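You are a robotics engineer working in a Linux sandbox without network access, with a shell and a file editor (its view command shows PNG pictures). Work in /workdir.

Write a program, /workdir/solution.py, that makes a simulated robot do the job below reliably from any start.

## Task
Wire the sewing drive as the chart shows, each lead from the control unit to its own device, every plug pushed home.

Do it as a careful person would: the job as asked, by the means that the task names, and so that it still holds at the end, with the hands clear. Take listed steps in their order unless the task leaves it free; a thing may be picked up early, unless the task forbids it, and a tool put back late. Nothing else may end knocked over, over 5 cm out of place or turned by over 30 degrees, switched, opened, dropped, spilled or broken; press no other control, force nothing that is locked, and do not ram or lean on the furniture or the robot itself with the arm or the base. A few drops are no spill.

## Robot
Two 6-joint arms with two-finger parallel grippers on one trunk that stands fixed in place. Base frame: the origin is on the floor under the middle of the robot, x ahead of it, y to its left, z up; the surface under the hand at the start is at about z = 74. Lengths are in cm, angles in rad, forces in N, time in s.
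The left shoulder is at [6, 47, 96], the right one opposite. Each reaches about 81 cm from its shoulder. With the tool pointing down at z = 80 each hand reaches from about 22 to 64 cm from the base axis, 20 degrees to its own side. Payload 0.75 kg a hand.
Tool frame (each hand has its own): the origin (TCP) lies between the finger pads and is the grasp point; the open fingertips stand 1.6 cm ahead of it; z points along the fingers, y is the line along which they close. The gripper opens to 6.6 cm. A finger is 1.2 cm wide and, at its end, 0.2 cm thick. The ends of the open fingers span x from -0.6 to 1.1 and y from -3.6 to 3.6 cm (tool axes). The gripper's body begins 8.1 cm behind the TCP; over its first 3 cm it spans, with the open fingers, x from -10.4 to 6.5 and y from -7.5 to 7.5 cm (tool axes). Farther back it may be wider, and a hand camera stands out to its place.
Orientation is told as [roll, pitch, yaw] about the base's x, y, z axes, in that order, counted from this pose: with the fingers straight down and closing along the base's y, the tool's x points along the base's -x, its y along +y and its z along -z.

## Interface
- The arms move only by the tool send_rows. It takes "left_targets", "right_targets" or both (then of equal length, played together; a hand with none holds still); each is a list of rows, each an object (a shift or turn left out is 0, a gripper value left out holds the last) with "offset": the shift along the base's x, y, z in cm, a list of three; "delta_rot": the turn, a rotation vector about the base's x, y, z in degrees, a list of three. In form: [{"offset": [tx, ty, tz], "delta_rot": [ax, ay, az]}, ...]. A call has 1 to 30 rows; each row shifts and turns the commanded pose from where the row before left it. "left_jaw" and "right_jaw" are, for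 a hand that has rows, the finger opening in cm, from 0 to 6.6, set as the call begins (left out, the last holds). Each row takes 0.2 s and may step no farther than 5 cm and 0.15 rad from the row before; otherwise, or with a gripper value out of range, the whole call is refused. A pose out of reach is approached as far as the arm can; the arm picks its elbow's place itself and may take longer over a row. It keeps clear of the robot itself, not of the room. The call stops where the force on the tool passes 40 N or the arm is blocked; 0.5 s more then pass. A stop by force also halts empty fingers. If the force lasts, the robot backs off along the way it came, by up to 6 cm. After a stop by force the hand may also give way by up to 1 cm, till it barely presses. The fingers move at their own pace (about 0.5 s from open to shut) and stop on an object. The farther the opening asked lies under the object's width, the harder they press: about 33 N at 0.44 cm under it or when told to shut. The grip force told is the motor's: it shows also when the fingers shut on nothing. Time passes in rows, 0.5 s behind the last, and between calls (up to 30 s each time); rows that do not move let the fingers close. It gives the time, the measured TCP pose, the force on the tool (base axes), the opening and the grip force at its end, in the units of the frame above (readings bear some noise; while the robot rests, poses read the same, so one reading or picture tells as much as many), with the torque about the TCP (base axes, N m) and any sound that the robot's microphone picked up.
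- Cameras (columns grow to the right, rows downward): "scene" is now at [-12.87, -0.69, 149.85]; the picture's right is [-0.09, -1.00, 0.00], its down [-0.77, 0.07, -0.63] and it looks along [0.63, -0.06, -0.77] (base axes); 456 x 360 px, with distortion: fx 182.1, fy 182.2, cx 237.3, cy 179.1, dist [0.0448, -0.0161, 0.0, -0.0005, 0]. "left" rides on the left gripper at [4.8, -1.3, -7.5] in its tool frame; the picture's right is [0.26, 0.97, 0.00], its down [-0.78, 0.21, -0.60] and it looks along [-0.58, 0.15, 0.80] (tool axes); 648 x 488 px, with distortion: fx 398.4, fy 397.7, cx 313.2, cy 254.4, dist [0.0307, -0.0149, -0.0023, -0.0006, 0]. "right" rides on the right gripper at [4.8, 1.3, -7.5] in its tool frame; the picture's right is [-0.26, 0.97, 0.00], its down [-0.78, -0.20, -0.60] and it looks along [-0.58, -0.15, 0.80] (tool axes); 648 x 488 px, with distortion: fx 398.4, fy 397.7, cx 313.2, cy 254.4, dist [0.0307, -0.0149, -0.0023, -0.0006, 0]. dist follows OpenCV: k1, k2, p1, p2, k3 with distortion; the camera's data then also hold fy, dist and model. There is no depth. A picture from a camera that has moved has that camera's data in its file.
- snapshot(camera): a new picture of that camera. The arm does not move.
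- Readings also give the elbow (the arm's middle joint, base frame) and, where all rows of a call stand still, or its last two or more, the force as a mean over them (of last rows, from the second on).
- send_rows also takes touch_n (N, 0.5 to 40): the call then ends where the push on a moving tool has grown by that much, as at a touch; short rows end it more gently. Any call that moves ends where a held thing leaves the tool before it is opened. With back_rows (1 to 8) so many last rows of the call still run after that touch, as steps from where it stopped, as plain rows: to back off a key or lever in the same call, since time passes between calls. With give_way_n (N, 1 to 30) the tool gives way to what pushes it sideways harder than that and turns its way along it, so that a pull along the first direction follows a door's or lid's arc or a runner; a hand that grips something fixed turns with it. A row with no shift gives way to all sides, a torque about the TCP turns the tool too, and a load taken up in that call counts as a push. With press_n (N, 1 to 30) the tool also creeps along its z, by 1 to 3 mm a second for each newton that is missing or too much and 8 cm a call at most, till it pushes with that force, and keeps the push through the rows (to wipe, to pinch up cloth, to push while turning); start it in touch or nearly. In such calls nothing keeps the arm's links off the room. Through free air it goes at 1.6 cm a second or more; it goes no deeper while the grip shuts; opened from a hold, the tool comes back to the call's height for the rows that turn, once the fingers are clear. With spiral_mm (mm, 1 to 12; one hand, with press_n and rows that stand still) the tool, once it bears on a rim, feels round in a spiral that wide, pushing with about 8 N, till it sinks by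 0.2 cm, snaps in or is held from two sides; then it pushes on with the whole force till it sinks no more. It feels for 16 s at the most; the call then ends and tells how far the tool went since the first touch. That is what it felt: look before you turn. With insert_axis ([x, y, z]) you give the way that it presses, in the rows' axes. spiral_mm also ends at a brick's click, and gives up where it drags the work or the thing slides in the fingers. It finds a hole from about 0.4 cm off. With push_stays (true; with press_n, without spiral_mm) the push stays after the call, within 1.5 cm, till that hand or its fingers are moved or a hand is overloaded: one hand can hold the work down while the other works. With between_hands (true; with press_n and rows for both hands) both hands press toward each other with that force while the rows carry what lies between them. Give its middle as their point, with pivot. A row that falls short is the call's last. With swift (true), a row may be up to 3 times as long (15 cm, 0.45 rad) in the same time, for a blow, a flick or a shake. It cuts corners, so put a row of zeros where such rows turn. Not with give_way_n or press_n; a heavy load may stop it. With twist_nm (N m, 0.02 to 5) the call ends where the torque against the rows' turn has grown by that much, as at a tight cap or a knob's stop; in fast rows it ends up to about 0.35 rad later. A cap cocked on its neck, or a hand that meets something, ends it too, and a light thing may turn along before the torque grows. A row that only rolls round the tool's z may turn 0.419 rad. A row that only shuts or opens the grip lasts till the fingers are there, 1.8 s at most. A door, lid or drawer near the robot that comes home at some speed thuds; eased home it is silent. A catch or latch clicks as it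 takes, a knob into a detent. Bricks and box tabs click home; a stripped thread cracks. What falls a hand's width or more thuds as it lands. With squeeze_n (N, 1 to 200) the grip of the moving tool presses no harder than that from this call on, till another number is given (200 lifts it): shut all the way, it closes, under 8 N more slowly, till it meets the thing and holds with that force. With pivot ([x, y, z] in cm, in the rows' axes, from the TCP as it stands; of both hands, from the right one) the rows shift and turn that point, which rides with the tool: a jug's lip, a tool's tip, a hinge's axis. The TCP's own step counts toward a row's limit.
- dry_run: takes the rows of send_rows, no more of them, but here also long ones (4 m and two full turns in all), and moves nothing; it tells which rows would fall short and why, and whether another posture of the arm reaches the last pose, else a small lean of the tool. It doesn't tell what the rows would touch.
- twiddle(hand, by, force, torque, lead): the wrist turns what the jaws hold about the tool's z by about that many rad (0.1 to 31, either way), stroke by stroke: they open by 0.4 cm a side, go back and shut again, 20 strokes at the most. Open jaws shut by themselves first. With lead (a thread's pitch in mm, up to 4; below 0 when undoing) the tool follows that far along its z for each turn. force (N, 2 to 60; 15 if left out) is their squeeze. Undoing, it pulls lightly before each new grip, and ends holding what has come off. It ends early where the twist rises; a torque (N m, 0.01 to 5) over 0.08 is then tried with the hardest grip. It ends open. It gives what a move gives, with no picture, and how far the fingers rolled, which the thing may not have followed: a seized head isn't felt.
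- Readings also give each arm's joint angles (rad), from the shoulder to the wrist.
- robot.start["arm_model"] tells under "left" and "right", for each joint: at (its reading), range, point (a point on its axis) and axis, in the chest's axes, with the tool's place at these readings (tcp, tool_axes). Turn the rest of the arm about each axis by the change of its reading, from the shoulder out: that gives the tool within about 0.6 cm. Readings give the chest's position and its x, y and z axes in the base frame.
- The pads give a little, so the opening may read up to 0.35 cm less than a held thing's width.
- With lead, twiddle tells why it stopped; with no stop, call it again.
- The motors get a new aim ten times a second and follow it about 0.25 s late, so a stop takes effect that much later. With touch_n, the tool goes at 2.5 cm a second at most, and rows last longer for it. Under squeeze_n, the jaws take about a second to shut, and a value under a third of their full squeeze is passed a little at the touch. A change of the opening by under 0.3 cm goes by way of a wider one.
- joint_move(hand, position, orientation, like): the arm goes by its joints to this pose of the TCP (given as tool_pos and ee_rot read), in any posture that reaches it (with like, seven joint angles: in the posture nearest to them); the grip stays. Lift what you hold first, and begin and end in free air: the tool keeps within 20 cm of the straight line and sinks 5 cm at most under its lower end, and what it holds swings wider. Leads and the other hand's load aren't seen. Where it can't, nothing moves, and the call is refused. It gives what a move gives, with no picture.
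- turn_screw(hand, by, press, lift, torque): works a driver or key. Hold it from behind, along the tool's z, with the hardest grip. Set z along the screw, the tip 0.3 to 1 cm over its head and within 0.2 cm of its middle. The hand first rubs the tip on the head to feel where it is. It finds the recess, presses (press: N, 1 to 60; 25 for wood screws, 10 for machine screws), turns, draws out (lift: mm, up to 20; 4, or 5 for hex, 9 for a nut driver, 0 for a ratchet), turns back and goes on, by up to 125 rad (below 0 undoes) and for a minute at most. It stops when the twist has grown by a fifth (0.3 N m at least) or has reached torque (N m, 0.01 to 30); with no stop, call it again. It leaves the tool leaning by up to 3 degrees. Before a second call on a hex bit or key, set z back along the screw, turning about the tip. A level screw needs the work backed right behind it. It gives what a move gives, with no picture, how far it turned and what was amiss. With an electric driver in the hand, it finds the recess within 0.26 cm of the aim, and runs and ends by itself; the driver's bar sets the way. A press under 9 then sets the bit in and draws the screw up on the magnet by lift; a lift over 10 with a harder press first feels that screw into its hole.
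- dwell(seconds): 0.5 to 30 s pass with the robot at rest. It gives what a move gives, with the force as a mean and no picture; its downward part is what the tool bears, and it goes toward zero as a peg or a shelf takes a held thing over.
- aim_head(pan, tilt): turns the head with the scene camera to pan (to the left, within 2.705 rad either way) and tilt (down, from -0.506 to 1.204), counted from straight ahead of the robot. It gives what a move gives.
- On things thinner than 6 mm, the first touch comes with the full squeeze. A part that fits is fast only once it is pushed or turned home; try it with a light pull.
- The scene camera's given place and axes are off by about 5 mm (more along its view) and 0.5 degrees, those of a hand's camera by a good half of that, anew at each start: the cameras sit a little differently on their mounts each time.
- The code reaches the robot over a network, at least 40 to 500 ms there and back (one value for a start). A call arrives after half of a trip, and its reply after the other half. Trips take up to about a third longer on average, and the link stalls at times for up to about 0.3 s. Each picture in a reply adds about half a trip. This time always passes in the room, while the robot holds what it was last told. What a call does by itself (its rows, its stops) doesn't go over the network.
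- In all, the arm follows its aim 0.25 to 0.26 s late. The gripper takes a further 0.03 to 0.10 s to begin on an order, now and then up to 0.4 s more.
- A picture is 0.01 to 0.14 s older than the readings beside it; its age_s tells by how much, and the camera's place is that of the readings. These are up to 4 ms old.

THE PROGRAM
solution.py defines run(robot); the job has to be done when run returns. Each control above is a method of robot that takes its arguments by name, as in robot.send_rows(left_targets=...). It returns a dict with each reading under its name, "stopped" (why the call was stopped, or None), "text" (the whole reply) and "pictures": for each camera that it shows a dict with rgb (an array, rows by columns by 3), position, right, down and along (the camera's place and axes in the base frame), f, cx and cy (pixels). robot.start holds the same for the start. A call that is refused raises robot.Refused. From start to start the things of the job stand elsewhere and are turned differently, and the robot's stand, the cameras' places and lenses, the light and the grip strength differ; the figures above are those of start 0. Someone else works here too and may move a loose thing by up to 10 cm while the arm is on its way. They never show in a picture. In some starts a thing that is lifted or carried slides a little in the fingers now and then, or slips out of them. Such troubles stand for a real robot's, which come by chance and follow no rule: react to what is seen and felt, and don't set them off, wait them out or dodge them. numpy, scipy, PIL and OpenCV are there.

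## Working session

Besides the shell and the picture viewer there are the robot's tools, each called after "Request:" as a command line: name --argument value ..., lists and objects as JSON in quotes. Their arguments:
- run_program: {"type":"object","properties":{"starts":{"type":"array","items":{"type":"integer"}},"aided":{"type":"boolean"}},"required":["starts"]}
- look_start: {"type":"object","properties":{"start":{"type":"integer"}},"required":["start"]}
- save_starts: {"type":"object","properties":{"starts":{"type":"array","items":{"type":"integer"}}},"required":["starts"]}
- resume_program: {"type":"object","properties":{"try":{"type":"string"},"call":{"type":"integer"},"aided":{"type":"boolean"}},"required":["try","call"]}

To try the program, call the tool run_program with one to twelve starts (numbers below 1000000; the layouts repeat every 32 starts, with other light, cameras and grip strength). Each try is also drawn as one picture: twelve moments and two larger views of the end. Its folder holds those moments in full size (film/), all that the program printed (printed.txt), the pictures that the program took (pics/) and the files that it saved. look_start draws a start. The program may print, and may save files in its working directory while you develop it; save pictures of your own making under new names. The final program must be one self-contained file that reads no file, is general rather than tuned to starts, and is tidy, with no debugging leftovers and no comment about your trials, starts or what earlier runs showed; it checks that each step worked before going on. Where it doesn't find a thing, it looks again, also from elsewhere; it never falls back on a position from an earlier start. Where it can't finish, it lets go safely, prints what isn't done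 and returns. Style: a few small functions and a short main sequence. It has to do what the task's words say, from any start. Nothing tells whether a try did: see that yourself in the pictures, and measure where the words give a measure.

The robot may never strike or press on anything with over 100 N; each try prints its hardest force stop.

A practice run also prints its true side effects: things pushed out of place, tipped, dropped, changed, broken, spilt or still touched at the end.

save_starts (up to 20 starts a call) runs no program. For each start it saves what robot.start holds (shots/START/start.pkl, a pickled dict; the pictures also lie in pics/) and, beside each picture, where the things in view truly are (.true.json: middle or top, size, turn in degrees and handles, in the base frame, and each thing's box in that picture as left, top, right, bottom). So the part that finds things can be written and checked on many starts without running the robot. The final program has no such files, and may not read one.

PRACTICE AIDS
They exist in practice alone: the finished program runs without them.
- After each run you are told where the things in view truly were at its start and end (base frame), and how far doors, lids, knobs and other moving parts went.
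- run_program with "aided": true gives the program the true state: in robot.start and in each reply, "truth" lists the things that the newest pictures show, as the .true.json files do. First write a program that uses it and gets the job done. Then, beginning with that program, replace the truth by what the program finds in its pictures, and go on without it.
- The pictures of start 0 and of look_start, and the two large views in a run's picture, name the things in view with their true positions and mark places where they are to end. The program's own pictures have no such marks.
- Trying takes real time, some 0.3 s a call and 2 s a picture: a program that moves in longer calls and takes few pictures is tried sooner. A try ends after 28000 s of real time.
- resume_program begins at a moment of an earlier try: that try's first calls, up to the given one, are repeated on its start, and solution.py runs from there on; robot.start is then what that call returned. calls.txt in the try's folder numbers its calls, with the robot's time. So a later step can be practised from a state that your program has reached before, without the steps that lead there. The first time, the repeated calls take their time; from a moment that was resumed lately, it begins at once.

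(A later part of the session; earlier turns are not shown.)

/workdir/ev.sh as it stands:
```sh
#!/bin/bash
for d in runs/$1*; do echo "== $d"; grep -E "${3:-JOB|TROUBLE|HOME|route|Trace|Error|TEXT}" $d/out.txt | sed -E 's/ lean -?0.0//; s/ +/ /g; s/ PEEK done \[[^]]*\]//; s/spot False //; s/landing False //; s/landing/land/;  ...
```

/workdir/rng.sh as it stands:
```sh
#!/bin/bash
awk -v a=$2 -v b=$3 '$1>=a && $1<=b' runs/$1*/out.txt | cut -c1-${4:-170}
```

Request:
run_program --starts '[211,161,194,164,165,168,169,175,170,171,172,173]' --aided true

```text
start 211: the program ran to its end; ended at 1737 s after 947 calls; force stops 0; side effects: none; picture: runs/036_start211/film.png
truly, at the start (base frame, cm): yellow lead middle [41.4, -29.7, 74.3]; yellow plug middle [45.4, -43.1, 74.7], turned -154.0 degrees; yellow plug middle [48.8, -41.4, 74.7], turned -155.0 degrees; red lead middle [33.5, -49.2, 74.3]; red plug middle [36.2, -36.6, 74.7], turned -21.0 degrees; red plug middle [39.7, -37.9, 74.7], turned -21.0 degrees; blue lead middle [51.3, 22.1, 74.3]; blue plug middle [52.5, 12.4, 74.7], turned 152.0 degrees; blue plug middle [55.8, 10.6, 74.7], turned 152.0 degrees; green lead middle [48.9, 19.7, 74.4]; green plug middle [45.0, 32.0, 74.7], turned 28.0 degrees; green plug middle [48.3, 33.8, 74.7], turned 28.0 degrees; white lead middle [40.1, -16.9, 74.4]; white plug middle [40.1, -3.8, 74.7], turned -6.0 degrees; white plug middle [44.2, -4.7, 74.7], turned -12.0 degrees
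truly, at the end (base frame, cm): yellow lead middle [46.2, 10.9, 76.4]; yellow plug middle [56.9, -3.6, 77.2], turned 89.0 degrees; yellow plug middle [56.9, 25.0, 77.2], turned 49.0 degrees; red lead middle [50.2, -0.5, 76.2]; red plug middle [55.9, 10.4, 77.2], turned -89.0 degrees; red plug middle [55.8, -7.9, 77.1], turned -89.0 degrees; blue lead middle [51.4, -23.1, 77.0]; blue plug middle [56.0, -12.1, 77.2], turned -87.0 degrees; blue plug middle [55.9, -31.8, 77.1], turned 84.0 degrees; green lead middle [45.7, -29.1, 75.5]; green plug middle [57.0, -42.5, 77.2], turned -90.0 degrees; green plug middle [57.0, -16.2, 77.2], turned 90.0 degrees; white lead middle [46.2, -35.6, 75.7]; white plug middle [56.0, -20.4, 77.2], turned -89.0 degrees; white plug middle [55.9, -51.5, 77.2], turned -90.0 degrees
the fingers did not close squarely on the blue plug alone
the fingers did not close squarely on the blue plug alone
the right arm fell short: something holds it back
the right arm fell short: something holds it back
the right arm fell short: something holds it back
all plugs are home

start 161: the program ran to its end; ended at 1615 s after 809 calls; force stops 0; side effects: none; picture: runs/036_start161/film.png
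truly, at the start (base frame, cm): yellow lead middle [38.9, -20.2, 74.4]; yellow plug middle [41.8, -33.2, 74.7], turned -157.0 degrees; yellow plug middle [45.5, -33.0, 74.7], turned -156.0 degrees; red lead middle [32.6, -17.7, 74.3]; red plug middle [30.8, -5.4, 74.7], turned -17.0 degrees; red plug middle [36.5, -4.7, 74.7], turned 4.0 degrees; blue lead middle [37.3, 30.2, 74.4]; blue plug middle [34.6, 17.3, 74.7], turned 171.0 degrees; blue plug middle [37.5, 17.2, 74.7], turned 174.0 degrees; green lead middle [34.8, 33.6, 74.3]; green plug middle [37.2, 47.5, 74.7], turned -17.0 degrees; green plug middle [40.7, 46.0, 74.8], turned -16.0 degrees; white lead middle [28.8, -5.9, 74.3]; white plug middle [32.0, 4.8, 74.7], turned 2.0 degrees; white plug middle [35.8, 5.0, 74.7], turned 2.0 degrees
truly, at the end (base frame, cm): yellow lead middle [35.6, 25.5, 75.9]; yellow plug middle [47.0, 11.4, 77.2], turned -90.0 degrees; yellow plug middle [46.9, 40.0, 77.2], turned -89.0 degrees; red lead middle [41.4, 19.9, 78.5]; red plug middle [45.9, 25.5, 77.2], turned 89.0 degrees; red plug middle [45.8, 7.4, 77.2], turned 84.0 degrees; blue lead middle [35.8, -6.8, 76.4]; blue plug middle [46.1, 3.0, 77.2], turned -90.0 degrees; blue plug middle [46.0, -17.0, 77.2], turned 89.0 degrees; green lead middle [35.5, -14.3, 76.7]; green plug middle [46.9, -27.5, 77.2], turned 91.0 degrees; green plug middle [46.9, -1.2, 77.2], turned -90.0 degrees; white lead middle [36.7, -20.1, 76.2]; white plug middle [46.0, -5.4, 77.2], turned -90.0 degrees; white plug middle [46.0, -36.4, 77.2], turned -91.0 degrees
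the white lead has caught another
the red plug is not seen between the fingers as it should be
all plugs are home

start 194: the program ran to its end; ended at 1636 s after 840 calls; force stops 0; side effects: none; picture: runs/036_start194/film.png
truly, at the start (base frame, cm): yellow lead middle [45.7, -22.1, 74.3]; yellow plug middle [42.6, -35.7, 74.7], turned 175.0 degrees; yellow plug middle [46.4, -36.0, 74.7], turned 175.0 degrees; red lead middle [45.3, -17.8, 74.5]; red plug middle [41.8, -6.1, 74.7], turned 23.0 degrees; red plug middle [45.3, -4.6, 74.7], turned 23.0 degrees; blue lead middle [40.3, 29.5, 74.3]; blue plug middle [43.5, 16.7, 74.7], turned -158.0 degrees; blue plug middle [47.0, 18.2, 74.7], turned -158.0 degrees; green lead middle [27.8, 29.7, 74.3]; green plug middle [30.4, 43.4, 74.7], turned -18.0 degrees; green plug middle [34.0, 42.2, 74.7], turned -18.0 degrees; white lead middle [35.7, -2.1, 74.3]; white plug middle [31.1, 10.0, 74.7], turned 13.0 degrees; white plug middle [34.8, 10.8, 74.7], turned 13.0 degrees; wiring chart middle [69.9, -1.5, 87.3], turned -90.0 degrees
truly, at the end (base frame, cm): yellow lead middle [41.2, 26.4, 76.8]; yellow plug middle [51.9, 11.4, 77.2], turned 90.0 degrees; yellow plug middle [51.9, 40.0, 77.2], turned 90.0 degrees; red lead middle [39.0, 17.2, 75.9]; red plug middle [50.9, 25.5, 77.1], turned -89.0 degrees; blue lead middle [43.2, -5.7, 75.6]; blue plug middle [51.0, -17.0, 77.2], turned -90.0 degrees; blue plug middle [51.0, 3.0, 77.2], turned -91.0 degrees; green lead middle [42.5, -15.3, 75.1]; green plug middle [51.9, -27.5, 77.2], turned -90.0 degrees; green plug middle [51.9, -1.2, 77.2], turned -90.0 degrees; white lead middle [41.7, -21.0, 75.7]; white plug middle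 [50.8, -36.5, 77.2], turned -91.0 degrees
the fingers did not close squarely on the blue plug alone
all plugs are home

start 164: the program ran to its end; ended at 1464 s after 716 calls; force stops 0; side effects: none; picture: runs/036_start164/film.png
truly, at the start (base frame, cm): yellow lead middle [41.6, -21.4, 74.3]; yellow plug middle [45.1, -35.4, 74.7], turned -158.0 degrees; yellow plug middle [48.7, -32.9, 74.7], turned -163.0 degrees; red lead middle [41.3, -14.3, 74.5]; red plug middle [41.8, -1.6, 74.7], turned -7.0 degrees; red plug middle [45.5, -1.9, 74.7], turned -11.0 degrees; blue lead middle [37.2, 40.4, 74.3]; blue plug middle [39.4, 27.5, 74.7], turned -162.0 degrees; blue plug middle [43.0, 28.6, 74.7], turned -162.0 degrees; green lead middle [47.4, 43.6, 74.3]; green plug middle [42.5, 56.6, 74.7], turned 13.0 degrees; green plug middle [46.2, 57.5, 74.7], turned 13.0 degrees; white lead middle [27.9, -3.6, 74.2]; white plug middle [32.9, 8.3, 74.7], turned -31.0 degrees; white plug middle [36.1, 6.4, 74.7], turned -31.0 degrees; wiring chart middle [69.9, 3.5, 87.3], turned -90.0 degrees
truly, at the end (base frame, cm): yellow lead middle [41.3, 30.2, 77.0]; yellow plug middle [51.9, 45.0, 77.2], turned -89.0 degrees; yellow plug middle [51.9, 16.4, 77.2], turned -91.0 degrees; red lead middle [39.2, 21.9, 75.8]; red plug middle [50.9, 12.2, 77.2], turned -91.0 degrees; red plug middle [50.8, 30.5, 77.1], turned 90.0 degrees; blue lead middle [41.1, -2.8, 75.2]; blue plug middle [51.1, 8.0, 77.2], turned -91.0 degrees; blue plug middle [51.1, -12.0, 77.2], turned -90.0 degrees; green lead middle [40.0, -9.1, 76.0]; green plug middle [51.9, -22.5, 77.2], turned 90.0 degrees; green plug middle [51.9, 3.8, 77.2], turned 90.0 degrees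; white lead middle [41.5, -16.3, 75.4]; white plug middle [51.0, -0.4, 77.2], turned -89.0 degrees; white plug middle [51.0, -31.4, 77.2], turned -90.0 degrees
the fingers did not close squarely on the red plug alone
all plugs are home

start 165: the program ran to its end; ended at 1347 s after 689 calls; force stops 0; side effects: none; picture: runs/036_start165/film.png
truly, at the start (base frame, cm): yellow lead middle [42.6, -25.7, 74.3]; yellow plug middle [40.6, -39.5, 74.7], turned 179.0 degrees; yellow plug middle [44.4, -39.5, 74.7], turned 179.0 degrees; red lead middle [37.0, -22.9, 74.3]; red plug middle [38.0, -10.1, 74.7], turned -13.0 degrees; red plug middle [41.7, -10.9, 74.7], turned -16.0 degrees; blue lead middle [42.2, 19.9, 74.3]; blue plug middle [45.8, 7.3, 74.7], turned -156.0 degrees; blue plug middle [49.3, 8.8, 74.7], turned -156.0 degrees; green lead middle [43.9, 32.4, 74.3]; green plug middle [38.4, 45.2, 74.7], turned 16.0 degrees; green plug middle [42.0, 46.2, 74.7], turned 15.0 degrees; white lead middle [33.3, -12.8, 74.3]; white plug middle [30.2, -1.0, 74.7], turned 22.0 degrees; white plug middle [33.7, 0.4, 74.7], turned 22.0 degrees; wiring chart middle [69.9, -6.5, 87.3], turned -90.0 degrees
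truly, at the end (base frame, cm): yellow lead middle [40.7, 21.0, 75.8]; yellow plug middle [52.0, 6.4, 77.2], turned -90.0 degrees; yellow plug middle [51.9, 35.0, 77.2], turned -90.0 degrees; red lead middle [41.3, 10.3, 76.2]; red plug middle [50.9, 20.5, 77.1], turned 90.0 degrees; red plug middle [50.9, 2.2, 77.2], turned 90.0 degrees; blue lead middle [42.0, -13.9, 76.4]; blue plug middle [51.1, -2.1, 77.2], turned -87.0 degrees; green lead middle [41.6, -20.0, 77.1]; green plug middle [51.9, -32.5, 77.2], turned 90.0 degrees; white lead middle [41.4, -25.0, 75.3]; white plug middle [50.9, -41.5, 77.2], turned -92.0 degrees
the red plug sits too awkwardly in the fingers
all plugs are home

start 168: the program ran to its end; ended at 1282 s after 747 calls; force stops 0; side effects: none; picture: runs/036_start168/film.png
truly, at the start (base frame, cm): yellow lead middle [41.8, -12.0, 74.8]; yellow plug middle [43.5, -20.6, 74.7], turned -146.0 degrees; yellow plug middle [46.6, -18.5, 74.7], turned -146.0 degrees; red lead middle [38.7, -19.1, 74.3]; red plug middle [38.3, -6.2, 74.7], turned -7.0 degrees; red plug middle [42.0, -6.5, 74.7], turned -6.0 degrees; blue lead middle [48.0, 28.8, 74.3]; blue plug middle [46.1, 14.9, 74.7], turned 180.0 degrees; blue plug middle [50.3, 17.0, 74.7], turned 171.0 degrees; green lead middle [45.7, 37.2, 74.5]; green plug middle [39.0, 47.7, 74.7], turned 10.0 degrees; green plug middle [42.1, 52.0, 74.7], turned 20.0 degrees; white lead middle [33.9, 4.1, 74.3]; white plug middle [28.7, 15.9, 74.7], turned 16.0 degrees; white plug middle [32.3, 17.0, 74.7], turned 16.0 degrees
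truly, at the end (base frame, cm): yellow lead middle [42.0, 26.4, 75.5]; yellow plug middle [51.9, 11.4, 77.2], turned -90.0 degrees; yellow plug middle [52.0, 40.0, 77.2], turned -90.0 degrees; red lead middle [46.1, 16.6, 75.0]; red plug middle [50.9, 7.2, 77.2], turned -90.0 degrees; red plug middle [50.9, 25.5, 77.1], turned -90.0 degrees; blue lead middle [39.5, -7.9, 76.6]; blue plug middle [51.1, 3.0, 77.2], turned -90.0 degrees; blue plug middle [51.1, -17.0, 77.2], turned 89.0 degrees; green lead middle [40.2, -14.0, 75.3]; green plug middle [51.9, -1.2, 77.2], turned -90.0 degrees; white lead middle [41.3, -21.0, 75.4]; white plug middle [50.9, -5.4, 77.2], turned -89.0 degrees; white plug middle [51.0, -36.5, 77.2], turned -91.0 degrees
all plugs are home

start 169: the program ran to its end; ended at 1384 s after 774 calls; force stops 0; side effects: none; picture: runs/036_start169/film.png
truly, at the start (base frame, cm): yellow lead middle [38.0, -27.1, 74.7]; yellow plug middle [41.7, -39.1, 74.7], turned -154.0 degrees; yellow plug middle [45.1, -37.4, 74.7], turned -154.0 degrees; red lead middle [31.0, -32.0, 74.3]; red plug middle [34.4, -19.5, 74.7], turned -23.0 degrees; red plug middle [37.8, -21.0, 74.7], turned -23.0 degrees; blue lead middle [38.1, 21.3, 74.3]; blue plug middle [39.1, 8.2, 74.7], turned -167.0 degrees; blue plug middle [42.8, 9.1, 74.7], turned -167.0 degrees; green lead middle [35.7, 4.3, 74.3]; green plug middle [26.0, 14.3, 74.7], turned 36.0 degrees; green plug middle [29.1, 16.6, 74.7], turned 36.0 degrees; white lead middle [32.1, -17.5, 74.3]; white plug middle [38.6, -7.5, 74.7], turned -22.0 degrees; white plug middle [42.1, -8.9, 74.7], turned -22.0 degrees; wiring chart middle [64.9, -16.5, 87.3], turned -90.0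 degrees
truly, at the end (base frame, cm): yellow lead middle [35.8, 10.4, 75.6]; yellow plug middle [46.9, 25.0, 77.2], turned 91.0 degrees; yellow plug middle [46.9, -3.6, 77.2], turned 90.0 degrees; red lead middle [36.3, 0.3, 75.4]; red plug middle [45.9, -7.8, 77.2], turned -91.0 degrees; red plug middle [45.9, 10.5, 77.1], turned -90.0 degrees; blue lead middle [36.4, -22.8, 76.8]; blue plug middle [46.1, -32.0, 77.1], turned -89.0 degrees; blue plug middle [46.1, -12.0, 77.2], turned 90.0 degrees; green lead middle [35.9, -29.7, 75.9]; green plug middle [47.0, -16.2, 77.2], turned -90.0 degrees; green plug middle [46.9, -42.5, 77.2], turned 90.0 degrees; white lead middle [36.9, -36.2, 75.4]; white plug middle [45.9, -51.5, 77.2], turned 91.0 degrees; white plug middle [46.0, -20.4, 77.2], turned -89.0 degrees
the blue plug sits too awkwardly in the fingers
the fingers did not close squarely on the blue plug alone
the fingers did not close squarely on the blue plug alone
the fingers did not close squarely on the blue plug alone
all plugs are home

start 175: the program ran to its end; ended at 1836 s after 909 calls; force stops 0; side effects: none; picture: runs/036_start175/film.png
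truly, at the start (base frame, cm): yellow lead middle [36.5, -34.6, 74.3]; yellow plug middle [38.5, -48.4, 74.7], turned -163.0 degrees; yellow plug middle [42.1, -47.2, 74.7], turned -168.0 degrees; red lead middle [39.7, -34.6, 74.3]; red plug middle [39.1, -21.8, 74.7], turned -6.0 degrees; red plug middle [41.6, -21.8, 74.7], turned -1.0 degrees; blue lead middle [34.6, 11.7, 74.3]; blue plug middle [28.0, 0.7, 74.7], turned 163.0 degrees; blue plug middle [31.5, -1.3, 74.7], turned 156.0 degrees; green lead middle [35.8, 14.4, 74.5]; green plug middle [33.0, 28.6, 74.7], turned 1.0 degrees; green plug middle [39.8, 27.8, 74.7], turned -1.0 degrees; white lead middle [30.1, -20.4, 74.3]; white plug middle [33.1, -7.8, 74.7], turned -21.0 degrees; white plug middle [36.6, -9.1, 74.7], turned -22.0 degrees; wiring chart middle [64.9, -16.5, 87.3], turned -90.0 degrees
truly, at the end (base frame, cm): yellow lead middle [42.8, 10.9, 78.1]; yellow plug middle [47.0, -3.6, 77.2], turned -90.0 degrees; yellow plug middle [46.9, 25.0, 77.2], turned 90.0 degrees; red lead middle [39.5, 3.8, 75.2]; red plug middle [45.8, 10.5, 77.2], turned -90.0 degrees; red plug middle [45.9, -7.8, 77.1], turned -91.0 degrees; blue lead middle [36.1, -22.2, 75.5]; blue plug middle [46.0, -12.0, 77.2], turned -90.0 degrees; blue plug middle [46.1, -32.0, 77.2], turned -90.0 degrees; green lead middle [39.2, -28.8, 76.9]; green plug middle [47.0, -42.5, 77.2], turned -89.0 degrees; green plug middle [46.9, -16.2, 77.2], turned -93.0 degrees; white lead middle [36.8, -36.1, 75.5]; white plug middle [45.9, -51.5, 77.2], turned 86.0 degrees; white plug middle [45.8, -20.4, 77.2], turned -90.0 degrees
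the red plug is no longer where it was seen
the fingers did not close squarely on the red plug alone
the right arm fell short: stopped in row 27 (right hand): the held thing left the tool; the commanded pose is now the measured one
the red plug is no longer where it was seen
the fingers did not close squarely on the red plug alone
the fingers did not close squarely on the blue plug alone
the left arm fell short: something holds it back
the fingers did not close squarely on the blue plug alone
all plugs are home

start 170: the program ran to its end; ended at 1246 s after 660 calls; force stops 0; side effects: none; picture: runs/036_start170/film.png
truly, at the start (base frame, cm): yellow lead middle [47.6, -15.1, 74.3]; yellow plug middle [42.5, -27.9, 74.7], turned 162.0 degrees; yellow plug middle [46.1, -29.1, 74.7], turned 162.0 degrees; red lead middle [37.7, -40.1, 74.3]; red plug middle [33.5, -27.9, 74.7], turned 11.0 degrees; red plug middle [37.2, -27.2, 74.7], turned 10.0 degrees; blue lead middle [35.5, 25.7, 74.3]; blue plug middle [34.9, 12.3, 74.7], turned -175.0 degrees; blue plug middle [38.5, 13.1, 74.7], turned -169.0 degrees; green lead middle [36.8, 26.3, 74.4]; green plug middle [30.5, 39.7, 74.8], turned 19.0 degrees; green plug middle [34.5, 39.0, 74.8], turned 21.0 degrees; white lead middle [37.8, -4.9, 74.3]; white plug middle [43.6, 6.7, 74.7], turned -35.0 degrees; white plug middle [46.7, 4.5, 74.7], turned -35.0 degrees; wiring chart middle [69.9, -6.5, 87.3], turned -90.0 degrees
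truly, at the end (base frame, cm): yellow lead middle [40.6, 20.9, 76.2]; yellow plug middle [51.9, 6.4, 77.2], turned -91.0 degrees; yellow plug middle [51.9, 35.0, 77.2], turned -90.0 degrees; red lead middle [39.2, 12.1, 76.8]; red plug middle [50.9, 20.5, 77.2], turned -90.0 degrees; red plug middle [50.9, 2.2, 77.2], turned 89.0 degrees; blue lead middle [39.4, -11.2, 75.9]; blue plug middle [51.0, -1.9, 77.2], turned 88.0 degrees; blue plug middle [51.1, -22.0, 77.2], turned -90.0 degrees; green lead middle [40.7, -19.6, 76.5]; green plug middle [51.9, -6.2, 77.2], turned 90.0 degrees; green plug middle [52.0, -32.5, 77.2], turned 90.0 degrees; white lead middle [42.0, -25.7, 75.8]; white plug middle [50.9, -41.4, 77.2], turned -92.0 degrees; white plug middle [50.9, -10.4, 77.2], turned 90.0 degrees
all plugs are home

start 171: the program ran to its end; ended at 1431 s after 806 calls; force stops 1, the hardest at 40 N; side effects: none; picture: runs/036_start171/film.png
truly, at the start (base frame, cm): yellow lead middle [45.2, -3.4, 74.3]; yellow plug middle [46.4, -15.0, 74.7], turned 163.0 degrees; yellow plug middle [50.0, -16.0, 74.7], turned 163.0 degrees; red lead middle [35.8, -23.9, 74.3]; red plug middle [32.0, -11.5, 74.7], turned 9.0 degrees; red plug middle [35.8, -10.9, 74.7], turned 9.0 degrees; blue lead middle [44.7, 28.7, 74.3]; blue plug middle [38.0, 17.4, 74.7], turned 158.0 degrees; blue plug middle [41.5, 15.9, 74.7], turned 158.0 degrees; green lead middle [33.0, 31.8, 74.3]; green plug middle [33.4, 45.7, 74.7], turned -9.0 degrees; green plug middle [37.1, 45.1, 74.7], turned -9.0 degrees; white lead middle [47.6, -4.2, 74.6]; white plug middle [41.2, 6.1, 74.7], turned 32.0 degrees; white plug middle [44.4, 8.1, 74.7], turned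 32.0 degrees; wiring chart middle [69.2, 4.3, 87.3], turned -89.0 degrees
truly, at the end (base frame, cm): yellow lead middle [43.0, 29.0, 77.0]; yellow plug middle [51.9, 16.4, 77.2], turned -90.0 degrees; yellow plug middle [52.0, 45.0, 77.2], turned 90.0 degrees; red lead middle [40.7, 22.2, 77.3]; red plug middle [50.9, 30.5, 77.2], turned -90.0 degrees; blue lead middle [45.2, 0.1, 76.2]; blue plug middle [51.0, -12.0, 77.2], turned 90.0 degrees; blue plug middle [51.0, 8.0, 77.2], turned -90.0 degrees; green lead middle [44.6, -11.7, 76.3]; green plug middle [51.9, 3.8, 77.2], turned -90.0 degrees; green plug middle [51.9, -22.5, 77.2], turned -90.0 degrees; white lead middle [41.2, -16.1, 75.3]; white plug middle [50.9, -31.5, 77.2], turned -90.0 degrees
the left arm fell short: stopped in row 5 (left hand): the held thing left the tool; the commanded pose is now the measured one
the left arm fell short: stopped in row 6 (left hand): the force on the tool passed its limit at 40 N (the readings are from after the stop); the commanded pose is now the measured one
the fingers did not close squarely on the blue plug alone
all plugs are home

start 172: the program ran to its end; ended at 1166 s after 663 calls; force stops 1, the hardest at 48 N; side effects: none; picture: runs/036_start172/film.png
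truly, at the start (base frame, cm): yellow lead middle [35.7, -23.6, 74.3]; yellow plug middle [39.1, -37.2, 74.7], turned -158.0 degrees; yellow plug middle [42.6, -35.8, 74.7], turned -158.0 degrees; red lead middle [31.0, -34.1, 74.3]; red plug middle [24.6, -22.9, 74.7], turned 22.0 degrees; red plug middle [28.1, -21.5, 74.7], turned 22.0 degrees; blue lead middle [36.6, 29.8, 74.3]; blue plug middle [40.7, 17.4, 74.7], turned -153.0 degrees; blue plug middle [44.1, 19.1, 74.7], turned -153.0 degrees; green lead middle [34.4, 16.1, 74.3]; green plug middle [32.5, 29.9, 74.7], turned 0.0 degrees; green plug middle [36.3, 29.9, 74.7], turned 0.0 degrees; white lead middle [25.6, -15.8, 74.3]; white plug middle [31.7, -5.0, 74.7], turned -26.0 degrees; white plug middle [35.1, -6.7, 74.7], turned -26.0 degrees; wiring chart middle [64.9, -6.5, 87.3], turned -90.0 degrees
truly, at the end (base frame, cm): yellow lead middle [38.2, 20.9, 75.7]; yellow plug middle [46.9, 6.4, 77.2], turned 90.0 degrees; yellow plug middle [46.8, 35.0, 77.2], turned 91.0 degrees; red lead middle [37.4, 9.9, 76.1]; red plug middle [45.9, 20.5, 77.2], turned 90.0 degrees; red plug middle [45.8, 2.2, 77.2], turned -89.0 degrees; blue lead middle [37.2, -13.5, 76.4]; blue plug middle [46.1, -21.9, 77.2], turned -91.0 degrees; blue plug middle [46.1, -2.0, 77.2], turned 91.0 degrees; green lead middle [37.3, -19.1, 77.0]; green plug middle [47.0, -6.2, 77.2], turned 90.0 degrees; green plug middle [47.0, -32.5, 77.2], turned 89.0 degrees; white lead middle [36.3, -25.5, 75.2]; white plug middle [45.9, -10.4, 77.2], turned -89.0 degrees; white plug middle [45.9, -41.4, 77.2], turned -92.0 degrees
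the fingers did not close squarely on the red plug alone
the right arm fell short: stopped in row 1 (right hand): the force on the tool passed its limit at 48 N (the readings are from after the stop); the commanded pose is now the measured one
all plugs are home

start 173: the program ran to its end; ended at 1463 s after 723 calls; force stops 0; side effects: none; picture: runs/036_start173/film.png
truly, at the start (base frame, cm): yellow lead middle [36.8, -17.1, 75.8]; yellow plug middle [32.8, -29.3, 74.7], turned 164.0 degrees; yellow plug middle [36.4, -30.3, 74.7], turned 164.0 degrees; red lead middle [32.6, -17.0, 74.3]; red plug middle [36.8, -4.7, 74.7], turned -27.0 degrees; red plug middle [40.2, -6.5, 74.7], turned -27.0 degrees; blue lead middle [31.0, 29.6, 74.3]; blue plug middle [37.5, 18.2, 74.7], turned -142.0 degrees; blue plug middle [40.5, 20.5, 74.7], turned -142.0 degrees; green lead middle [35.8, 38.2, 74.3]; green plug middle [28.2, 49.9, 74.7], turned 26.0 degrees; green plug middle [31.6, 51.5, 74.7], turned 25.0 degrees; white lead middle [33.8, -3.9, 74.4]; white plug middle [33.0, 7.5, 74.7], turned 21.0 degrees; white plug middle [36.6, 8.9, 74.7], turned 21.0 degrees; wiring chart middle [64.9, -1.5, 87.3], turned -90.0 degrees
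truly, at the end (base frame, cm): yellow lead middle [36.0, 25.9, 75.4]; yellow plug middle [46.9, 40.0, 77.2], turned 90.0 degrees; yellow plug middle [47.0, 11.4, 77.2], turned -109.0 degrees; red lead middle [34.9, 15.5, 75.7]; red plug middle [45.9, 7.2, 77.1], turned 89.0 degrees; red plug middle [45.9, 25.5, 77.1], turned -91.0 degrees; blue lead middle [39.0, -9.8, 76.9]; blue plug middle [46.1, -17.0, 77.2], turned 90.0 degrees; blue plug middle [46.0, 3.0, 77.2], turned 90.0 degrees; green lead middle [35.7, -14.4, 75.8]; green plug middle [47.0, -27.5, 77.2], turned -90.0 degrees; green plug middle [47.0, -1.2, 77.2], turned 88.0 degrees; white lead middle [38.2, -21.0, 75.6]; white plug middle [46.0, -36.5, 77.2], turned -91.0 degrees; white plug middle [45.9, -5.4, 77.2], turned 90.0 degrees
the red plug sits too awkwardly in the fingers
all plugs are home
```

```bash
cd /workdir; python t60.py 036; ./ev.sh 036_start211 150 'JOB|TROUBLE|TEXT|route';./ev.sh 036_start161 150 'JOB|TROUBLE|TEXT heard: pop|route'
```

```text
0 0.5 n 1 hoists 0 events 0
0.5 0.7 n 6 hoists 3 events 2
0.7 0.85 n 6 hoists 1 events 0
0.85 1 n 4 hoists 2 events 0
1 1.15 n 9 hoists 7 events 0
1.15 1.3 n 14 hoists 8 events 1
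1.3 1.6 n 40 hoists 25 events 0
1.6 99 n 121 hoists 74 events 0
036_start161 581 white [(1.2, 'b'), (1.2, 'r')] -11.8 2.1  6.7 0.35 hoist ['POP']
036_start171 545 blue [(0.66, 'r'), (1.11, 'y')] -10.9 8.1 crossed 7.5 0.35 hoist ['SLIP']
036_start171 559 blue [(0.66, 'r'), (1.09, 'y')] -10.0 7.7 crossed 7.5 -0.10 hoist ['STOP']
== runs/036_start211
37 JOB right yellow cost 18.0 grasp 0.4 -0.10 pitch 40 from (-9.3 -28.5 y -69) spot (-18.0 26.1 y 59) land (-12.0 0.0 y -77) to None
67 JOB right white cost 2.8 grasp 2.1 -0.10 pitch 20 crossed from (-17.4 8.4 y 80) land (-12.0 -42.0 y -95) to -8.40
111 JOB right white cost 0.6 grasp 0.1 -0.10 pitch 20 from (-8.8 -38.1 y -69) to -39.50
154 JOB left green cost 10.0 grasp 0.1 -0.10 pitch 20 from (-12.1 43.2 y 119) spot (-18.0 6.0 y -30) land (-12.0 28.0 y 103) to None
183 JOB left green cost 11.3 grasp 0.1 -0.10 pitch 20 from (-27.1 8.7 y -120) spot (-18.0 6.0 y -30) land (-17.0 38.0 y 88) to None
210 JOB right green cost 2.3 grasp 1.0 -0.55 pitch 10 from (-18.4 5.9 y -69) land (-17.0 -2.0 y 105) to -30.50
264 JOB right green cost 1.8 grasp 0.7 -0.10 pitch 20 from (-15.9 -2.4 y 50) to -4.20
316 JOB left blue cost 14.8 grasp 1.7 -0.10 pitch 10 lean 0.2 from (-4.9 24.6 y -120) spot (-13.5 16.0 y 29) land (-14.5 44.0 y 92) to None
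343 JOB left blue cost 11.5 grasp 0.1 -0.10 pitch 20 from (-13.8 16.4 y -10) spot (-18.0 5.9 y -30) land (-12.0 34.0 y 106) to None
376 JOB left blue cost 17.6 grasp 3.0 -0.55 pitch 35 crossed from (-16.6 35.0 y 100) spot (-15.0 1.9 y -30) land (-12.0 24.0 y 82) to None
406 JOB left blue cost 9.7 grasp 1.6 0.90 pitch -28 back edge relay (-15.0 11.9 11.0 yaw 45) slant 40 from (-12.4 24.5 1.0 yaw 90) roll -90 to 0.00
408 TROUBLE replan roll 89 tilt 13
410 JOB left blue cost 10.9 grasp 2.8 0.90 pitch -26 back edge relay (-15.0 11.9 11.0 yaw 45) slant 40 from (-12.6 24.2 1.1 yaw 88) roll 89 to 0.00
466 JOB left blue cost 12.9 grasp 3.5 0.90 pitch -35 back edge relay (-19.0 6.9 11.0 yaw 45) slant 20 from (-17.2 0.9 1.0 yaw 119) roll -90 to -20.00
475 TROUBLE the fingers did not close squarely on the blue plug alone
481 JOB right blue cost 13.4 grasp 1.1 -0.10 pitch 20 edge from (-16.0 -0.1 1.0 yaw 109) roll -90 spot (-18.0 5.9 y 150) to None
496 JOB left blue cost 12.1 grasp 1.6 0.90 pitch -28 back edge relay (-15.0 11.9 11.0 yaw 45) slant 40 from (-16.3 5.1 1.0 yaw 119) roll -90 to -20.00
505 TROUBLE the fingers did not close squarely on the blue plug alone
511 JOB left blue cost 16.1 grasp 6.8 0.90 pitch -35 back edge relay (-19.0 7.0 11.0 yaw 45) slant 20 from (-15.6 3.3 1.0 yaw 109) roll -90 to -20.00
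567 JOB left yellow cost 8.4 grasp 0.6 -0.55 pitch 10 from (-14.4 22.4 y 80) land (-14.5 18.0 y -106) to 37.00
622 JOB left yellow cost 7.0 grasp 0.7 -0.55 pitch 40 from (-13.0 26.9 y -90) to 8.40
674 JOB right red cost 20.8 grasp 0.4 -0.10 pitch 40 from (-21.3 -24.6 y 70) land (-10.0 -20.0 y -63) to 4.20
725 JOB right red cost 24.2 grasp 10.1 -0.95 pitch -20 back crossed from (-9.4 -15.3 y -50) spot (-18.0 15.9 y -120) to None
733 TROUBLE short: something holds it back
744 JOB right red cost 24.5 grasp 4.1 0.35 pitch 40 from (-1.5 4.2 3.2 yaw 0) land (-19.0 -10.0 y -96) to 4.20
760 TEXT heard: pop
772 TROUBLE short: something holds it back
792 JOB left red cost 17.3 grasp 0.5 -0.10 pitch 40 from (-17.5 17.6 y 29) land (-17.0 48.0 y 107) to 22.50
843 JOB left red cost 15.5 grasp 0.1 -0.10 pitch -28 back from (-16.3 45.0 y 100) spot (-18.0 3.9 y 119) to None
859 JOB right red cost 9.2 grasp 4.2 0.35 pitch 28 from (-17.2 2.9 y 170) to 4.20
862 TROUBLE replan roll -78 tilt 0
865 JOB left red cost 12.3 grasp 3.3 0.90 pitch -40 back edge relay (-15.0 11.9 11.0 yaw 45) slant 40 from (-17.3 3.1 1.1 yaw 165) roll -78 to 4.20
== runs/036_start161
39 JOB left blue cost 23.1 grasp 4.6 -2.35 pitch 0 from (-10.0 14.3 y -100) spot (-18.0 -2.9 y 0) land (-12.0 26.0 y 106) to None
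62 TROUBLE reversed red (-10.9 -7.6 y -80) 0.00 1.00
69 JOB right red cost 13.3 grasp 2.1 -0.10 pitch 28 from (-10.9 -7.6 y 99) spot (-10.5 9.1 y 59) land (-17.0 -22.0 y -73) to None
93 TROUBLE reversed white (-11.7 2.0 y -90) 0.00 1.00
96 JOB left red cost 5.6 grasp 2.2 -0.10 pitch 20 from (-12.6 9.9 y 59) land (-19.0 24.0 y 88) to 4.20
99 TROUBLE replan roll 22 tilt 0
101 JOB left red cost 7.6 grasp 4.3 -0.10 pitch 20 lean 0.2 from (-12.6 9.8 1.0 yaw 64) roll 22 land (-19.0 24.0 y 88) to 4.20
145 JOB left red cost 1.7 grasp 0.7 -0.55 pitch 10 from (-19.9 26.4 y 90) to 22.50
183 JOB right blue cost 17.6 grasp 2.3 -0.10 pitch 10 crossed from (-17.8 -3.1 y -10) spot (-18.0 -2.9 y 119) land (-17.0 -30.0 y -87) to None
212 JOB right blue cost 11.6 grasp 5.1 0.35 pitch 40 from (-18.7 -29.1 y -60) land (-19.0 -22.0 y -85) to 0.00
260 JOB right blue cost 2.3 grasp 2.3 -0.95 pitch 0 from (-18.0 -21.6 y -109) to -20.00
301 TROUBLE reversed white (-15.6 1.7 y -90) 0.06 1.00
301 JOB right yellow cost 9.8 grasp 0.1 -0.10 pitch 28 from (-6.4 -35.7 y -60) spot (-9.0 7.1 y 59) land (-14.5 -24.0 y -100) to None
335 JOB left green cost 12.7 grasp 0.1 -0.10 pitch 20 from (-13.9 36.3 y 100) spot (-15.0 -10.9 y -59) land (-19.0 8.0 y 73) to None
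362 TROUBLE reversed white (-15.4 1.8 y -90) 0.00 1.00
365 JOB right green cost 2.2 grasp 0.3 -0.10 pitch 20 from (-21.4 6.0 y 90) land (-12.0 -38.0 y -66) to -4.20
421 JOB right green cost 0.5 grasp 0.1 -0.10 pitch 28 from (-16.9 -37.2 y -40) to -30.50
470 JOB left yellow cost 4.8 grasp 2.7 -0.10 pitch 10 from (-11.2 6.0 y 109) land (-14.5 32.0 y 74) to 8.40
472 TROUBLE replan roll 0 tilt 11
476 JOB left yellow cost 3.3 grasp 2.7 -0.10 pitch 11 from (-11.2 5.9 1.0 yaw 109) land (-14.5 32.0 y 74) to 8.40
530 JOB left yellow cost 0.6 grasp 0.1 -0.10 pitch 20 from (-14.5 28.4 y 59) to 37.00
573 JOB right white cost 9.3 grasp 8.6 0.35 pitch 40 from (-11.5 2.0 y 90) land (-14.5 -40.0 y -71) to -8.40
575 TROUBLE replan roll 0 tilt 20
581 JOB right white cost 7.5 grasp 6.7 0.35 pitch 40 from (-11.8 2.1 1.0 yaw 84) land (-14.5 -40.0 y -71) to -8.40
590 TEXT heard: pop
590 TROUBLE the white lead has caught another
619 JOB left red cost 12.9 grasp 11.9 -0.55 pitch 10 from (-11.4 15.2 y 90) to 22.50
628 TROUBLE the red plug is not seen between the fingers as it should be
637 JOB left red cost 15.6 grasp 0.1 -0.10 pitch 20 edge from (-9.7 28.8 1.0 yaw 70) roll -90 spot (-18.0 -2.9 y -90) to None
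651 JOB right red cost 11.5 grasp 1.9 0.90 pitch -40 back edge relay (-15.0 1.9 11.0 yaw -45) slant 40 from (-20.8 -1.3 1.0 yaw -80) roll -90 to 22.50
710 JOB right white cost 0.9 grasp 0.1 -0.10 pitch 28 from (-15.3 2.0 y 100) land (-14.5 -40.0 y -71) to -8.40
756 JOB right white cost 0.7 grasp 0.1 -0.10 pitch 28 from (-17.2 -36.0 y -50) to -39.50
```

```bash
cd /workdir; for s in 175 171 172; do ./ev.sh 036_start$s 150 'JOB|TROUBLE|TEXT heard: pop|route'; done
```

```text
== runs/036_start175
37 JOB left green cost 11.1 grasp 0.1 -0.10 pitch 20 from (-14.5 39.8 y 90) spot (-18.0 4.3 y -59) land (-14.5 38.0 y 84) to None
66 JOB right yellow cost 13.0 grasp 0.1 -0.10 pitch 28 from (-9.3 -35.5 y -69) land (-17.0 -24.0 y -75) to 8.40
125 JOB right yellow cost 11.4 grasp 1.4 -0.10 pitch 29 back from (-17.7 -22.3 y -69) spot (-10.5 22.3 y 90) to None
143 JOB left yellow cost 2.9 grasp 2.7 -0.10 pitch 20 from (-11.5 18.3 y 80) to 37.00
189 JOB right white cost 9.2 grasp 0.6 -0.10 pitch 10 from (-13.3 3.8 y 59) spot (-15.0 2.2 y 119) land (-17.0 -30.0 y -93) to None
216 JOB right red cost 11.1 grasp 2.7 -0.55 pitch 20 from (-4.2 -10.8 y -29) land (-17.0 14.0 y 100) to 4.20
218 TROUBLE the red plug is no longer where it was seen
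223 JOB right red cost 22.0 grasp 3.1 -0.10 pitch 0 edge from (-6.6 -10.2 1.0 yaw 90) roll -90 spot (-9.0 4.2 y 150) land (-19.0 -20.0 y -83) to None
250 JOB right red cost 7.9 grasp 0.1 -0.10 pitch 20 from (-17.4 -19.5 y -80) land (-17.0 14.0 y 100) to 4.20
298 JOB right red cost 8.3 grasp 0.1 -0.10 pitch 28 from (-18.9 14.3 y 109) spot (-9.0 22.3 y 59) to None
306 TROUBLE the fingers did not close squarely on the red plug alone
310 TROUBLE outside short: stopped in row 27 (right hand): the held thing left the tool
320 TROUBLE reversed blue (-18.7 22.8 y 80) 0.00 1.00
322 JOB right red cost 12.4 grasp 1.5 -0.10 pitch 29 back from (-5.2 -22.9 y -50) spot (-9.0 22.3 y 90) to None
338 JOB left red cost 1.9 grasp 1.9 -0.55 pitch 20 from (-9.0 21.6 y 20) to 22.50
340 TROUBLE replan roll -44 tilt 7
342 TROUBLE reversed white (-14.5 2.7 y -120) 0.00 1.00
342 JOB left red cost 2.0 grasp 2.0 -0.55 pitch 27 lean -0.5 from (-9.3 21.3 1.2 yaw 38) roll -44 to 22.50
344 TROUBLE the red plug is no longer where it was seen
349 JOB left red cost 2.5 grasp 2.4 -0.10 pitch 40 from (-9.0 20.4 y 29) to 22.50
356 TROUBLE the fingers did not close squarely on the red plug alone
361 JOB right red cost 11.0 grasp 0.1 -0.10 pitch 20 from (-1.5 4.2 3.2 yaw 0) land (-17.0 14.0 y 100) to 4.20
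377 TEXT heard: pop
422 TROUBLE reversed green (-18.7 4.2 y -120) 0.00 1.00
422 JOB left red cost 11.7 grasp 3.4 0.90 pitch -10 back from (-17.4 7.5 y 140) spot (-9.0 22.2 y 59) to None
424 TROUBLE replan roll 0 tilt 28
427 JOB left red cost 12.1 grasp 12.1 -0.55 pitch 13 from (-17.4 7.8 1.4 yaw 147) roll 0 to 22.50
468 JOB right white cost 1.0 grasp 0.1 -0.10 pitch 28 from (-16.8 -29.1 y -60) land (-14.5 -40.0 y -99) to -8.40
511 JOB right white cost 0.6 grasp 0.1 -0.10 pitch 20 from (-16.2 -39.6 y -90) to -39.50
551 JOB left blue cost 11.3 grasp 0.1 -0.10 pitch 20 from (-14.8 22.1 y -100) spot (-10.5 8.1 y 0) land (-14.5 28.0 y 101) to None
583 JOB right blue cost 13.6 grasp 11.3 -0.55 pitch 10 from (-11.8 6.3 y -19) land (-14.5 -2.0 y 106) to -20.00
627 JOB right blue cost 8.5 grasp 0.3 -0.10 pitch 10 edge from (-15.0 -3.6 1.0 yaw 70) roll -90 spot (-15.0 2.2 y 90) to None
640 JOB right blue cost 10.1 grasp 0.1 -0.10 pitch -20 back edge from (-15.0 1.7 1.0 yaw 90) roll -90 spot (-15.0 2.2 y 90) to None
653 JOB left blue cost 10.3 grasp 1.8 0.90 pitch -35 back edge relay (-19.0 -2.8 11.0 yaw 45) slant 28 from (-14.8 2.1 1.0 yaw 90) roll -90 to 0.00
662 TROUBLE the fingers did not close squarely on the blue plug alone
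671 JOB left blue cost 11.5 grasp 3.3 0.90 pitch -40 back edge relay (-19.0 -2.8 11.0 yaw 45) slant 20 from (-11.8 1.1 1.0 yaw 80) roll -90 to 0.00
680 TROUBLE the fingers did not close squarely on the blue plug alone
687 JOB right blue cost 15.0 grasp 1.1 -0.10 pitch -20 back edge from (-11.8 -0.7 1.0 yaw 80) roll -90 spot (-12.0 4.2 y 90) to None
700 JOB left blue cost 10.2 grasp 1.9 0.90 pitch -40 back edge relay (-19.0 -2.8 11.0 yaw 45) slant 20 from (-11.8 4.2 1.0 yaw 80) roll -90 to 0.00
759 JOB left green cost 10.2 grasp 0.1 -0.10 pitch 20 from (-18.1 6.2 y -120) spot (-16.5 6.2 y -30) land (-14.5 28.0 y 84) to None
787 JOB right green cost 1.0 grasp 0.1 -0.10 pitch 20 from (-17.7 7.4 y -69) land (-17.0 2.0 y 103) to -30.50
844 JOB right green cost 5.8 grasp 5.6 -0.10 pitch 20 from (-14.7 -6.0 y 130) to -4.20
== runs/036_start171
37 JOB right yellow cost 10.3 grasp 1.1 -0.10 pitch 0 from (-6.0 -22.0 y -109) spot (-18.0 -6.0 y 0) land (-10.0 -26.0 y -96) to None
90 JOB right yellow cost 11.5 grasp 0.1 -0.10 pitch 20 from (-24.7 -6.7 y 119) spot (-18.0 -2.0 y 29) land (-10.0 -34.0 y -75) to None
120 JOB left yellow cost 1.4 grasp 0.2 -0.10 pitch 20 from (-18.7 -2.1 y 29) land (-10.0 42.0 y 91) to 8.40
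177 JOB left yellow cost 0.6 grasp 0.1 -0.10 pitch 20 from (-12.3 36.3 y 100) to 37.00
223 JOB right white cost 6.7 grasp 4.0 -0.10 pitch 35 from (-12.6 -4.8 y 119) land (-10.0 -30.0 y -64) to -8.40
269 JOB right white cost 4.3 grasp 3.9 -0.55 pitch 28 from (-13.8 -28.2 y -60) to -39.50
310 JOB right red cost 9.7 grasp 0.1 -0.10 pitch 20 from (-20.5 -19.5 y 100) spot (-18.0 2.0 y 59) land (-17.0 -30.0 y -88) to None
338 JOB left red cost 1.5 grasp 0.6 -0.55 pitch 10 from (-18.7 1.7 y 59) land (-14.5 -4.0 y -101) to 22.50
384 JOB left red cost 0.1 grasp 0.1 -0.10 pitch 20 from (-15.7 -6.0 y -100) to 4.20
420 JOB left green cost 14.1 grasp 0.1 -0.10 pitch 20 from (-19.3 36.8 y 80) land (-17.0 26.0 y 104) to -4.20
479 JOB left green cost 11.4 grasp 1.4 -0.10 pitch 29 back from (-20.4 27.9 y 109) spot (-18.0 -18.0 y -90) to None
496 JOB right green cost 2.3 grasp 2.1 -0.10 pitch 20 crossed from (-17.7 -17.7 y -80) to -30.50
545 JOB left blue cost 24.1 grasp 7.5 0.35 pitch 40 crossed from (-10.9 8.1 y -109) land (-17.0 28.0 y 105) to 0.00
554 TROUBLE short: stopped in row 5 (left hand): the held thing left the tool
559 JOB left blue cost 25.0 grasp 7.5 -0.10 pitch 28 crossed from (-10.0 7.7 y -100) land (-17.0 28.0 y 105) to 0.00
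567 TROUBLE short: stopped in row 6 (left hand): the force on the tool passed its limit at 40 N (the readings are from after the stop)
572 JOB left blue cost 26.8 grasp 9.5 -0.10 pitch 35 from (-9.9 9.5 y -109) land (-17.0 28.0 y 105) to 0.00
579 TROUBLE the fingers did not close squarely on the blue plug alone
584 JOB left blue cost 27.8 grasp 10.0 -0.55 pitch 20 from (-9.4 8.0 y -100) land (-17.0 28.0 y 105) to 0.00
670 JOB left blue cost 19.1 grasp 0.9 -0.10 pitch 28 from (-1.5 0.0 3.2 yaw 0) land (-19.0 18.0 y 90) to 0.00
689 TEXT heard: pop
735 JOB left blue cost 16.4 grasp 4.0 -0.10 pitch 0 back crossed from (-24.0 13.7 y 119) spot (-18.0 -10.1 y 150) to None
752 JOB right blue cost 3.2 grasp 2.6 -0.55 pitch 10 crossed from (-19.8 -10.2 y -170) to -20.00
== runs/036_start172
28 TROUBLE reversed yellow (-5.2 -33.0 y 109) 0.00 1.00
37 JOB right white cost 11.2 grasp 0.3 -0.10 pitch 10 from (-15.7 -3.0 y 59) spot (-16.5 1.9 y 119) land (-17.0 -32.0 y -90) to None
61 TROUBLE reversed blue (-3.4 21.2 y 119) 0.00 1.00
61 TROUBLE reversed blue (-6.9 19.5 y 119) 0.00 1.00
67 JOB left blue cost 13.0 grasp 0.3 -0.10 pitch 10 from (-6.9 19.5 y -60) spot (-12.0 -0.1 y 0) land (-19.0 20.0 y 80) to None
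97 JOB right blue cost 3.9 grasp 0.6 -0.55 pitch 10 from (-11.7 -0.1 y 0) land (-10.0 -2.0 y 93) to -20.00
145 JOB right blue cost 5.3 grasp 3.0 -0.10 pitch 20 crossed from (-10.2 -4.5 y 80) to 0.00
187 JOB right yellow cost 12.7 grasp 0.1 -0.10 pitch 20 from (-5.4 -32.8 y -69) spot (-18.0 3.9 y 59) land (-17.0 -28.0 y -88) to None
221 JOB right white cost 2.0 grasp 0.5 -0.10 pitch 20 from (-14.5 -0.3 y 70) land (-10.0 -42.0 y -91) to -8.40
269 JOB right white cost 11.8 grasp 11.2 -0.55 pitch 28 crossed from (-12.9 -34.3 y -50) to -39.50
304 JOB left green cost 9.1 grasp 0.1 -0.10 pitch 28 from (-17.5 31.2 y 70) land (-17.0 14.0 y 85) to -4.20
360 JOB right green cost 2.4 grasp 0.7 -0.10 pitch 10 from (-17.5 8.9 y 70) to -30.50
412 JOB left yellow cost 4.2 grasp 3.7 -0.55 pitch 10 from (-15.6 3.0 y 130) land (-14.5 12.0 y -102) to 37.00
466 JOB left yellow cost 0.2 grasp 0.1 -0.10 pitch 28 from (-18.6 16.4 y -100) to 8.40
521 JOB right red cost 18.6 grasp 7.2 -2.35 pitch 40 from (-18.9 -17.4 y 90) spot (-12.0 5.9 y 29) land (-19.0 -14.0 y -80) to None
529 TROUBLE the fingers did not close squarely on the red plug alone
536 JOB right red cost 18.4 grasp 8.1 -0.95 pitch 40 crossed from (-21.4 -17.1 y 90) land (-19.0 -10.0 y -96) to 4.20
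538 TROUBLE replan roll 88 tilt 28
542 JOB right red cost 18.2 grasp 7.1 -0.55 pitch 35 crossed from (-19.0 -15.7 y 90) land (-19.0 -10.0 y -96) to 4.20
549 TROUBLE short: stopped in row 1 (right hand): the force on the tool passed its limit at 48 N (the readings are from after the stop)
558 JOB right red cost 19.4 grasp 8.6 -0.10 pitch 40 from (-19.0 -15.7 y 90) land (-19.0 -10.0 y -96) to 4.20
606 JOB left red cost 4.4 grasp 2.9 -0.55 pitch 28 crossed from (-17.5 -12.0 y -80) to 22.50
```

```bash
cd /workdir; ./rng.sh 036_start175 298 312 220; echo; ./rng.sh 036_start211 725 792 200 | grep -v "  pu\|look" ; sed -n '304,311p' runs/036_start175/calls.txt | cut -c1-250
```

```text
298    look left True (-19.6 15.6 16.6 yaw -178) jump [ 0.02 -0.04  0.03  0.02 -0.02  0.08] rt 484
298 CHECKPOINT cpu 25
298    plugs [('r', '(-18.9 14.3 0.7 yaw 109)', 0.85), ('b', '(-14.8 22.1 0.7 yaw -100)', 0.83), ('b', '(-18.7 22.8 0.7 yaw -100)', 0.81), ('g', '(-18.3 4.2 0.8 yaw -109)', 0.86), ('g', '(-15.6 40.2 0.8 yaw 90)', 0.74), 
298 JOB right red cost 8.3 grasp 0.1 -0.10 pitch 28  lean 0.0    from (-18.9 14.3 0.7 yaw 109)  spot (-9.0 22.3 0.7 yaw 59) landing False to None
301    look right False (-19.3 13.1 3.3 yaw -70) jump [ 0.04  0.01 -0.04 -0.1  -0.11 -0.04] rt 490
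301 hover fit 0.83 [-0.03  0.06  0.03 -1.07  5.51 -2.08] roll 5 vs truth [-0.08 -0.07 -0.07] pitch -0.8 yaw 0.1
305 down [-0.17 -0.02 -0.13  0.09  0.1   0.12]
306 width 1.31
306 TROUBLE the fingers did not close squarely on the red plug alone
310    TEXT stopped in row 27 (right hand): the held thing left the tool; the commanded pose is now the measured one
310 TROUBLE outside the right arm fell short: stopped in row 27 (right hand): the held thing left the tool; the commanded pose is now the measured one
310 CHECKPOINT cpu 25
311    TEXT heard: thud

725    plugs [('r', '(-9.4 -15.3 0.7 yaw -50)', 0.78)]
725 JOB right red cost 24.2 grasp 10.1 -0.95 pitch -20 back lean 0.0   crossed from (-9.4 -15.3 0.7 yaw -50)  spot (-18.0 15.9 0.7 yaw -120) landing False to None
727 propped 0.61 [0.63 0.62 0.58 0.45 0.45 0.3  0.4  0.39 0.39 0.55 0.56 0.46 0.61]
727 hover fit 0.61 [ 0.09  0.16  0.18  2.41 -0.23  2.38] roll 1 vs truth [-0.27 -0.23  0.01] pitch 7.6 yaw -0.6
731 down [ 0.06  0.07  0.05 -0.03 -0.38  0.12]
732 width 1.90
733 TROUBLE the right arm fell short: something holds it back
741 CHECKPOINT cpu 50
744    plugs [('r', '(-10.0 -15.6 0.7 yaw -50)', 0.69)]
744 JOB right red cost 24.5 grasp 4.1 0.35 pitch 40  lean 0.0    from (-1.5 4.2 3.2 yaw 0)  spot False landing (-19.0 -10.0 0.7 yaw -96) to 4.20
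748 hover fit 0.90 [-0.23 -0.01  0.14 -0.46  0.71  0.89] roll 0 vs truth [-0.83  0.18  0.14] pitch 0.7 yaw -0.1
752 down [-0.24  0.03 -0.14 -1.1   0.44  1.47]
753 width 1.89
754 hold fit False 0.91 [ 0.03 -0.06 -0.06  0.16 -0.13 -0.12] vs truth [-0.83  0.19  0.08] pitch -0.1 yaw 1.2 1.89
760    TEXT heard: pop
763 hoist ['(-10.9 5.7 51.8 yaw 83) pitch 95', '(-20.0 -18.8 51.8 yaw 83) pitch 95', '(-16.0 16.3 30.3 yaw -96) pitch 80'] [0.46 0.46 0.58]
768 PEEK up [17.  7.  3.] r(-6.9 5.5 50.3 y72 t139) r(-7.0 -0.8 4.7 y-86 t5)
772 TROUBLE the right arm fell short: something holds it back
773 put down (-18.0 17.6 0.7 yaw 29)
792 CHECKPOINT cpu 52
792    plugs [('r', '(-17.5 17.6 0.7 yaw 29)', 0.87), ('r', '(-14.1 -14.4 0.7 yaw -60)', 0.77)]
792 JOB left red cost 17.3 grasp 0.5 -0.10 pitch 40  lean 0.0    from (-17.5 17.6 0.7 yaw 29)  spot False landing (-17.0 48.0 0.7 yaw 107) to 22.50
304 659.1 s send_rows
305 660.0 s send_rows
306 661.5 s send_rows
307 662.4 s send_rows
308 664.1 s send_rows
309 665.8 s send_rows
310 671.8 s send_rows
311 675.0 s send_rows
```

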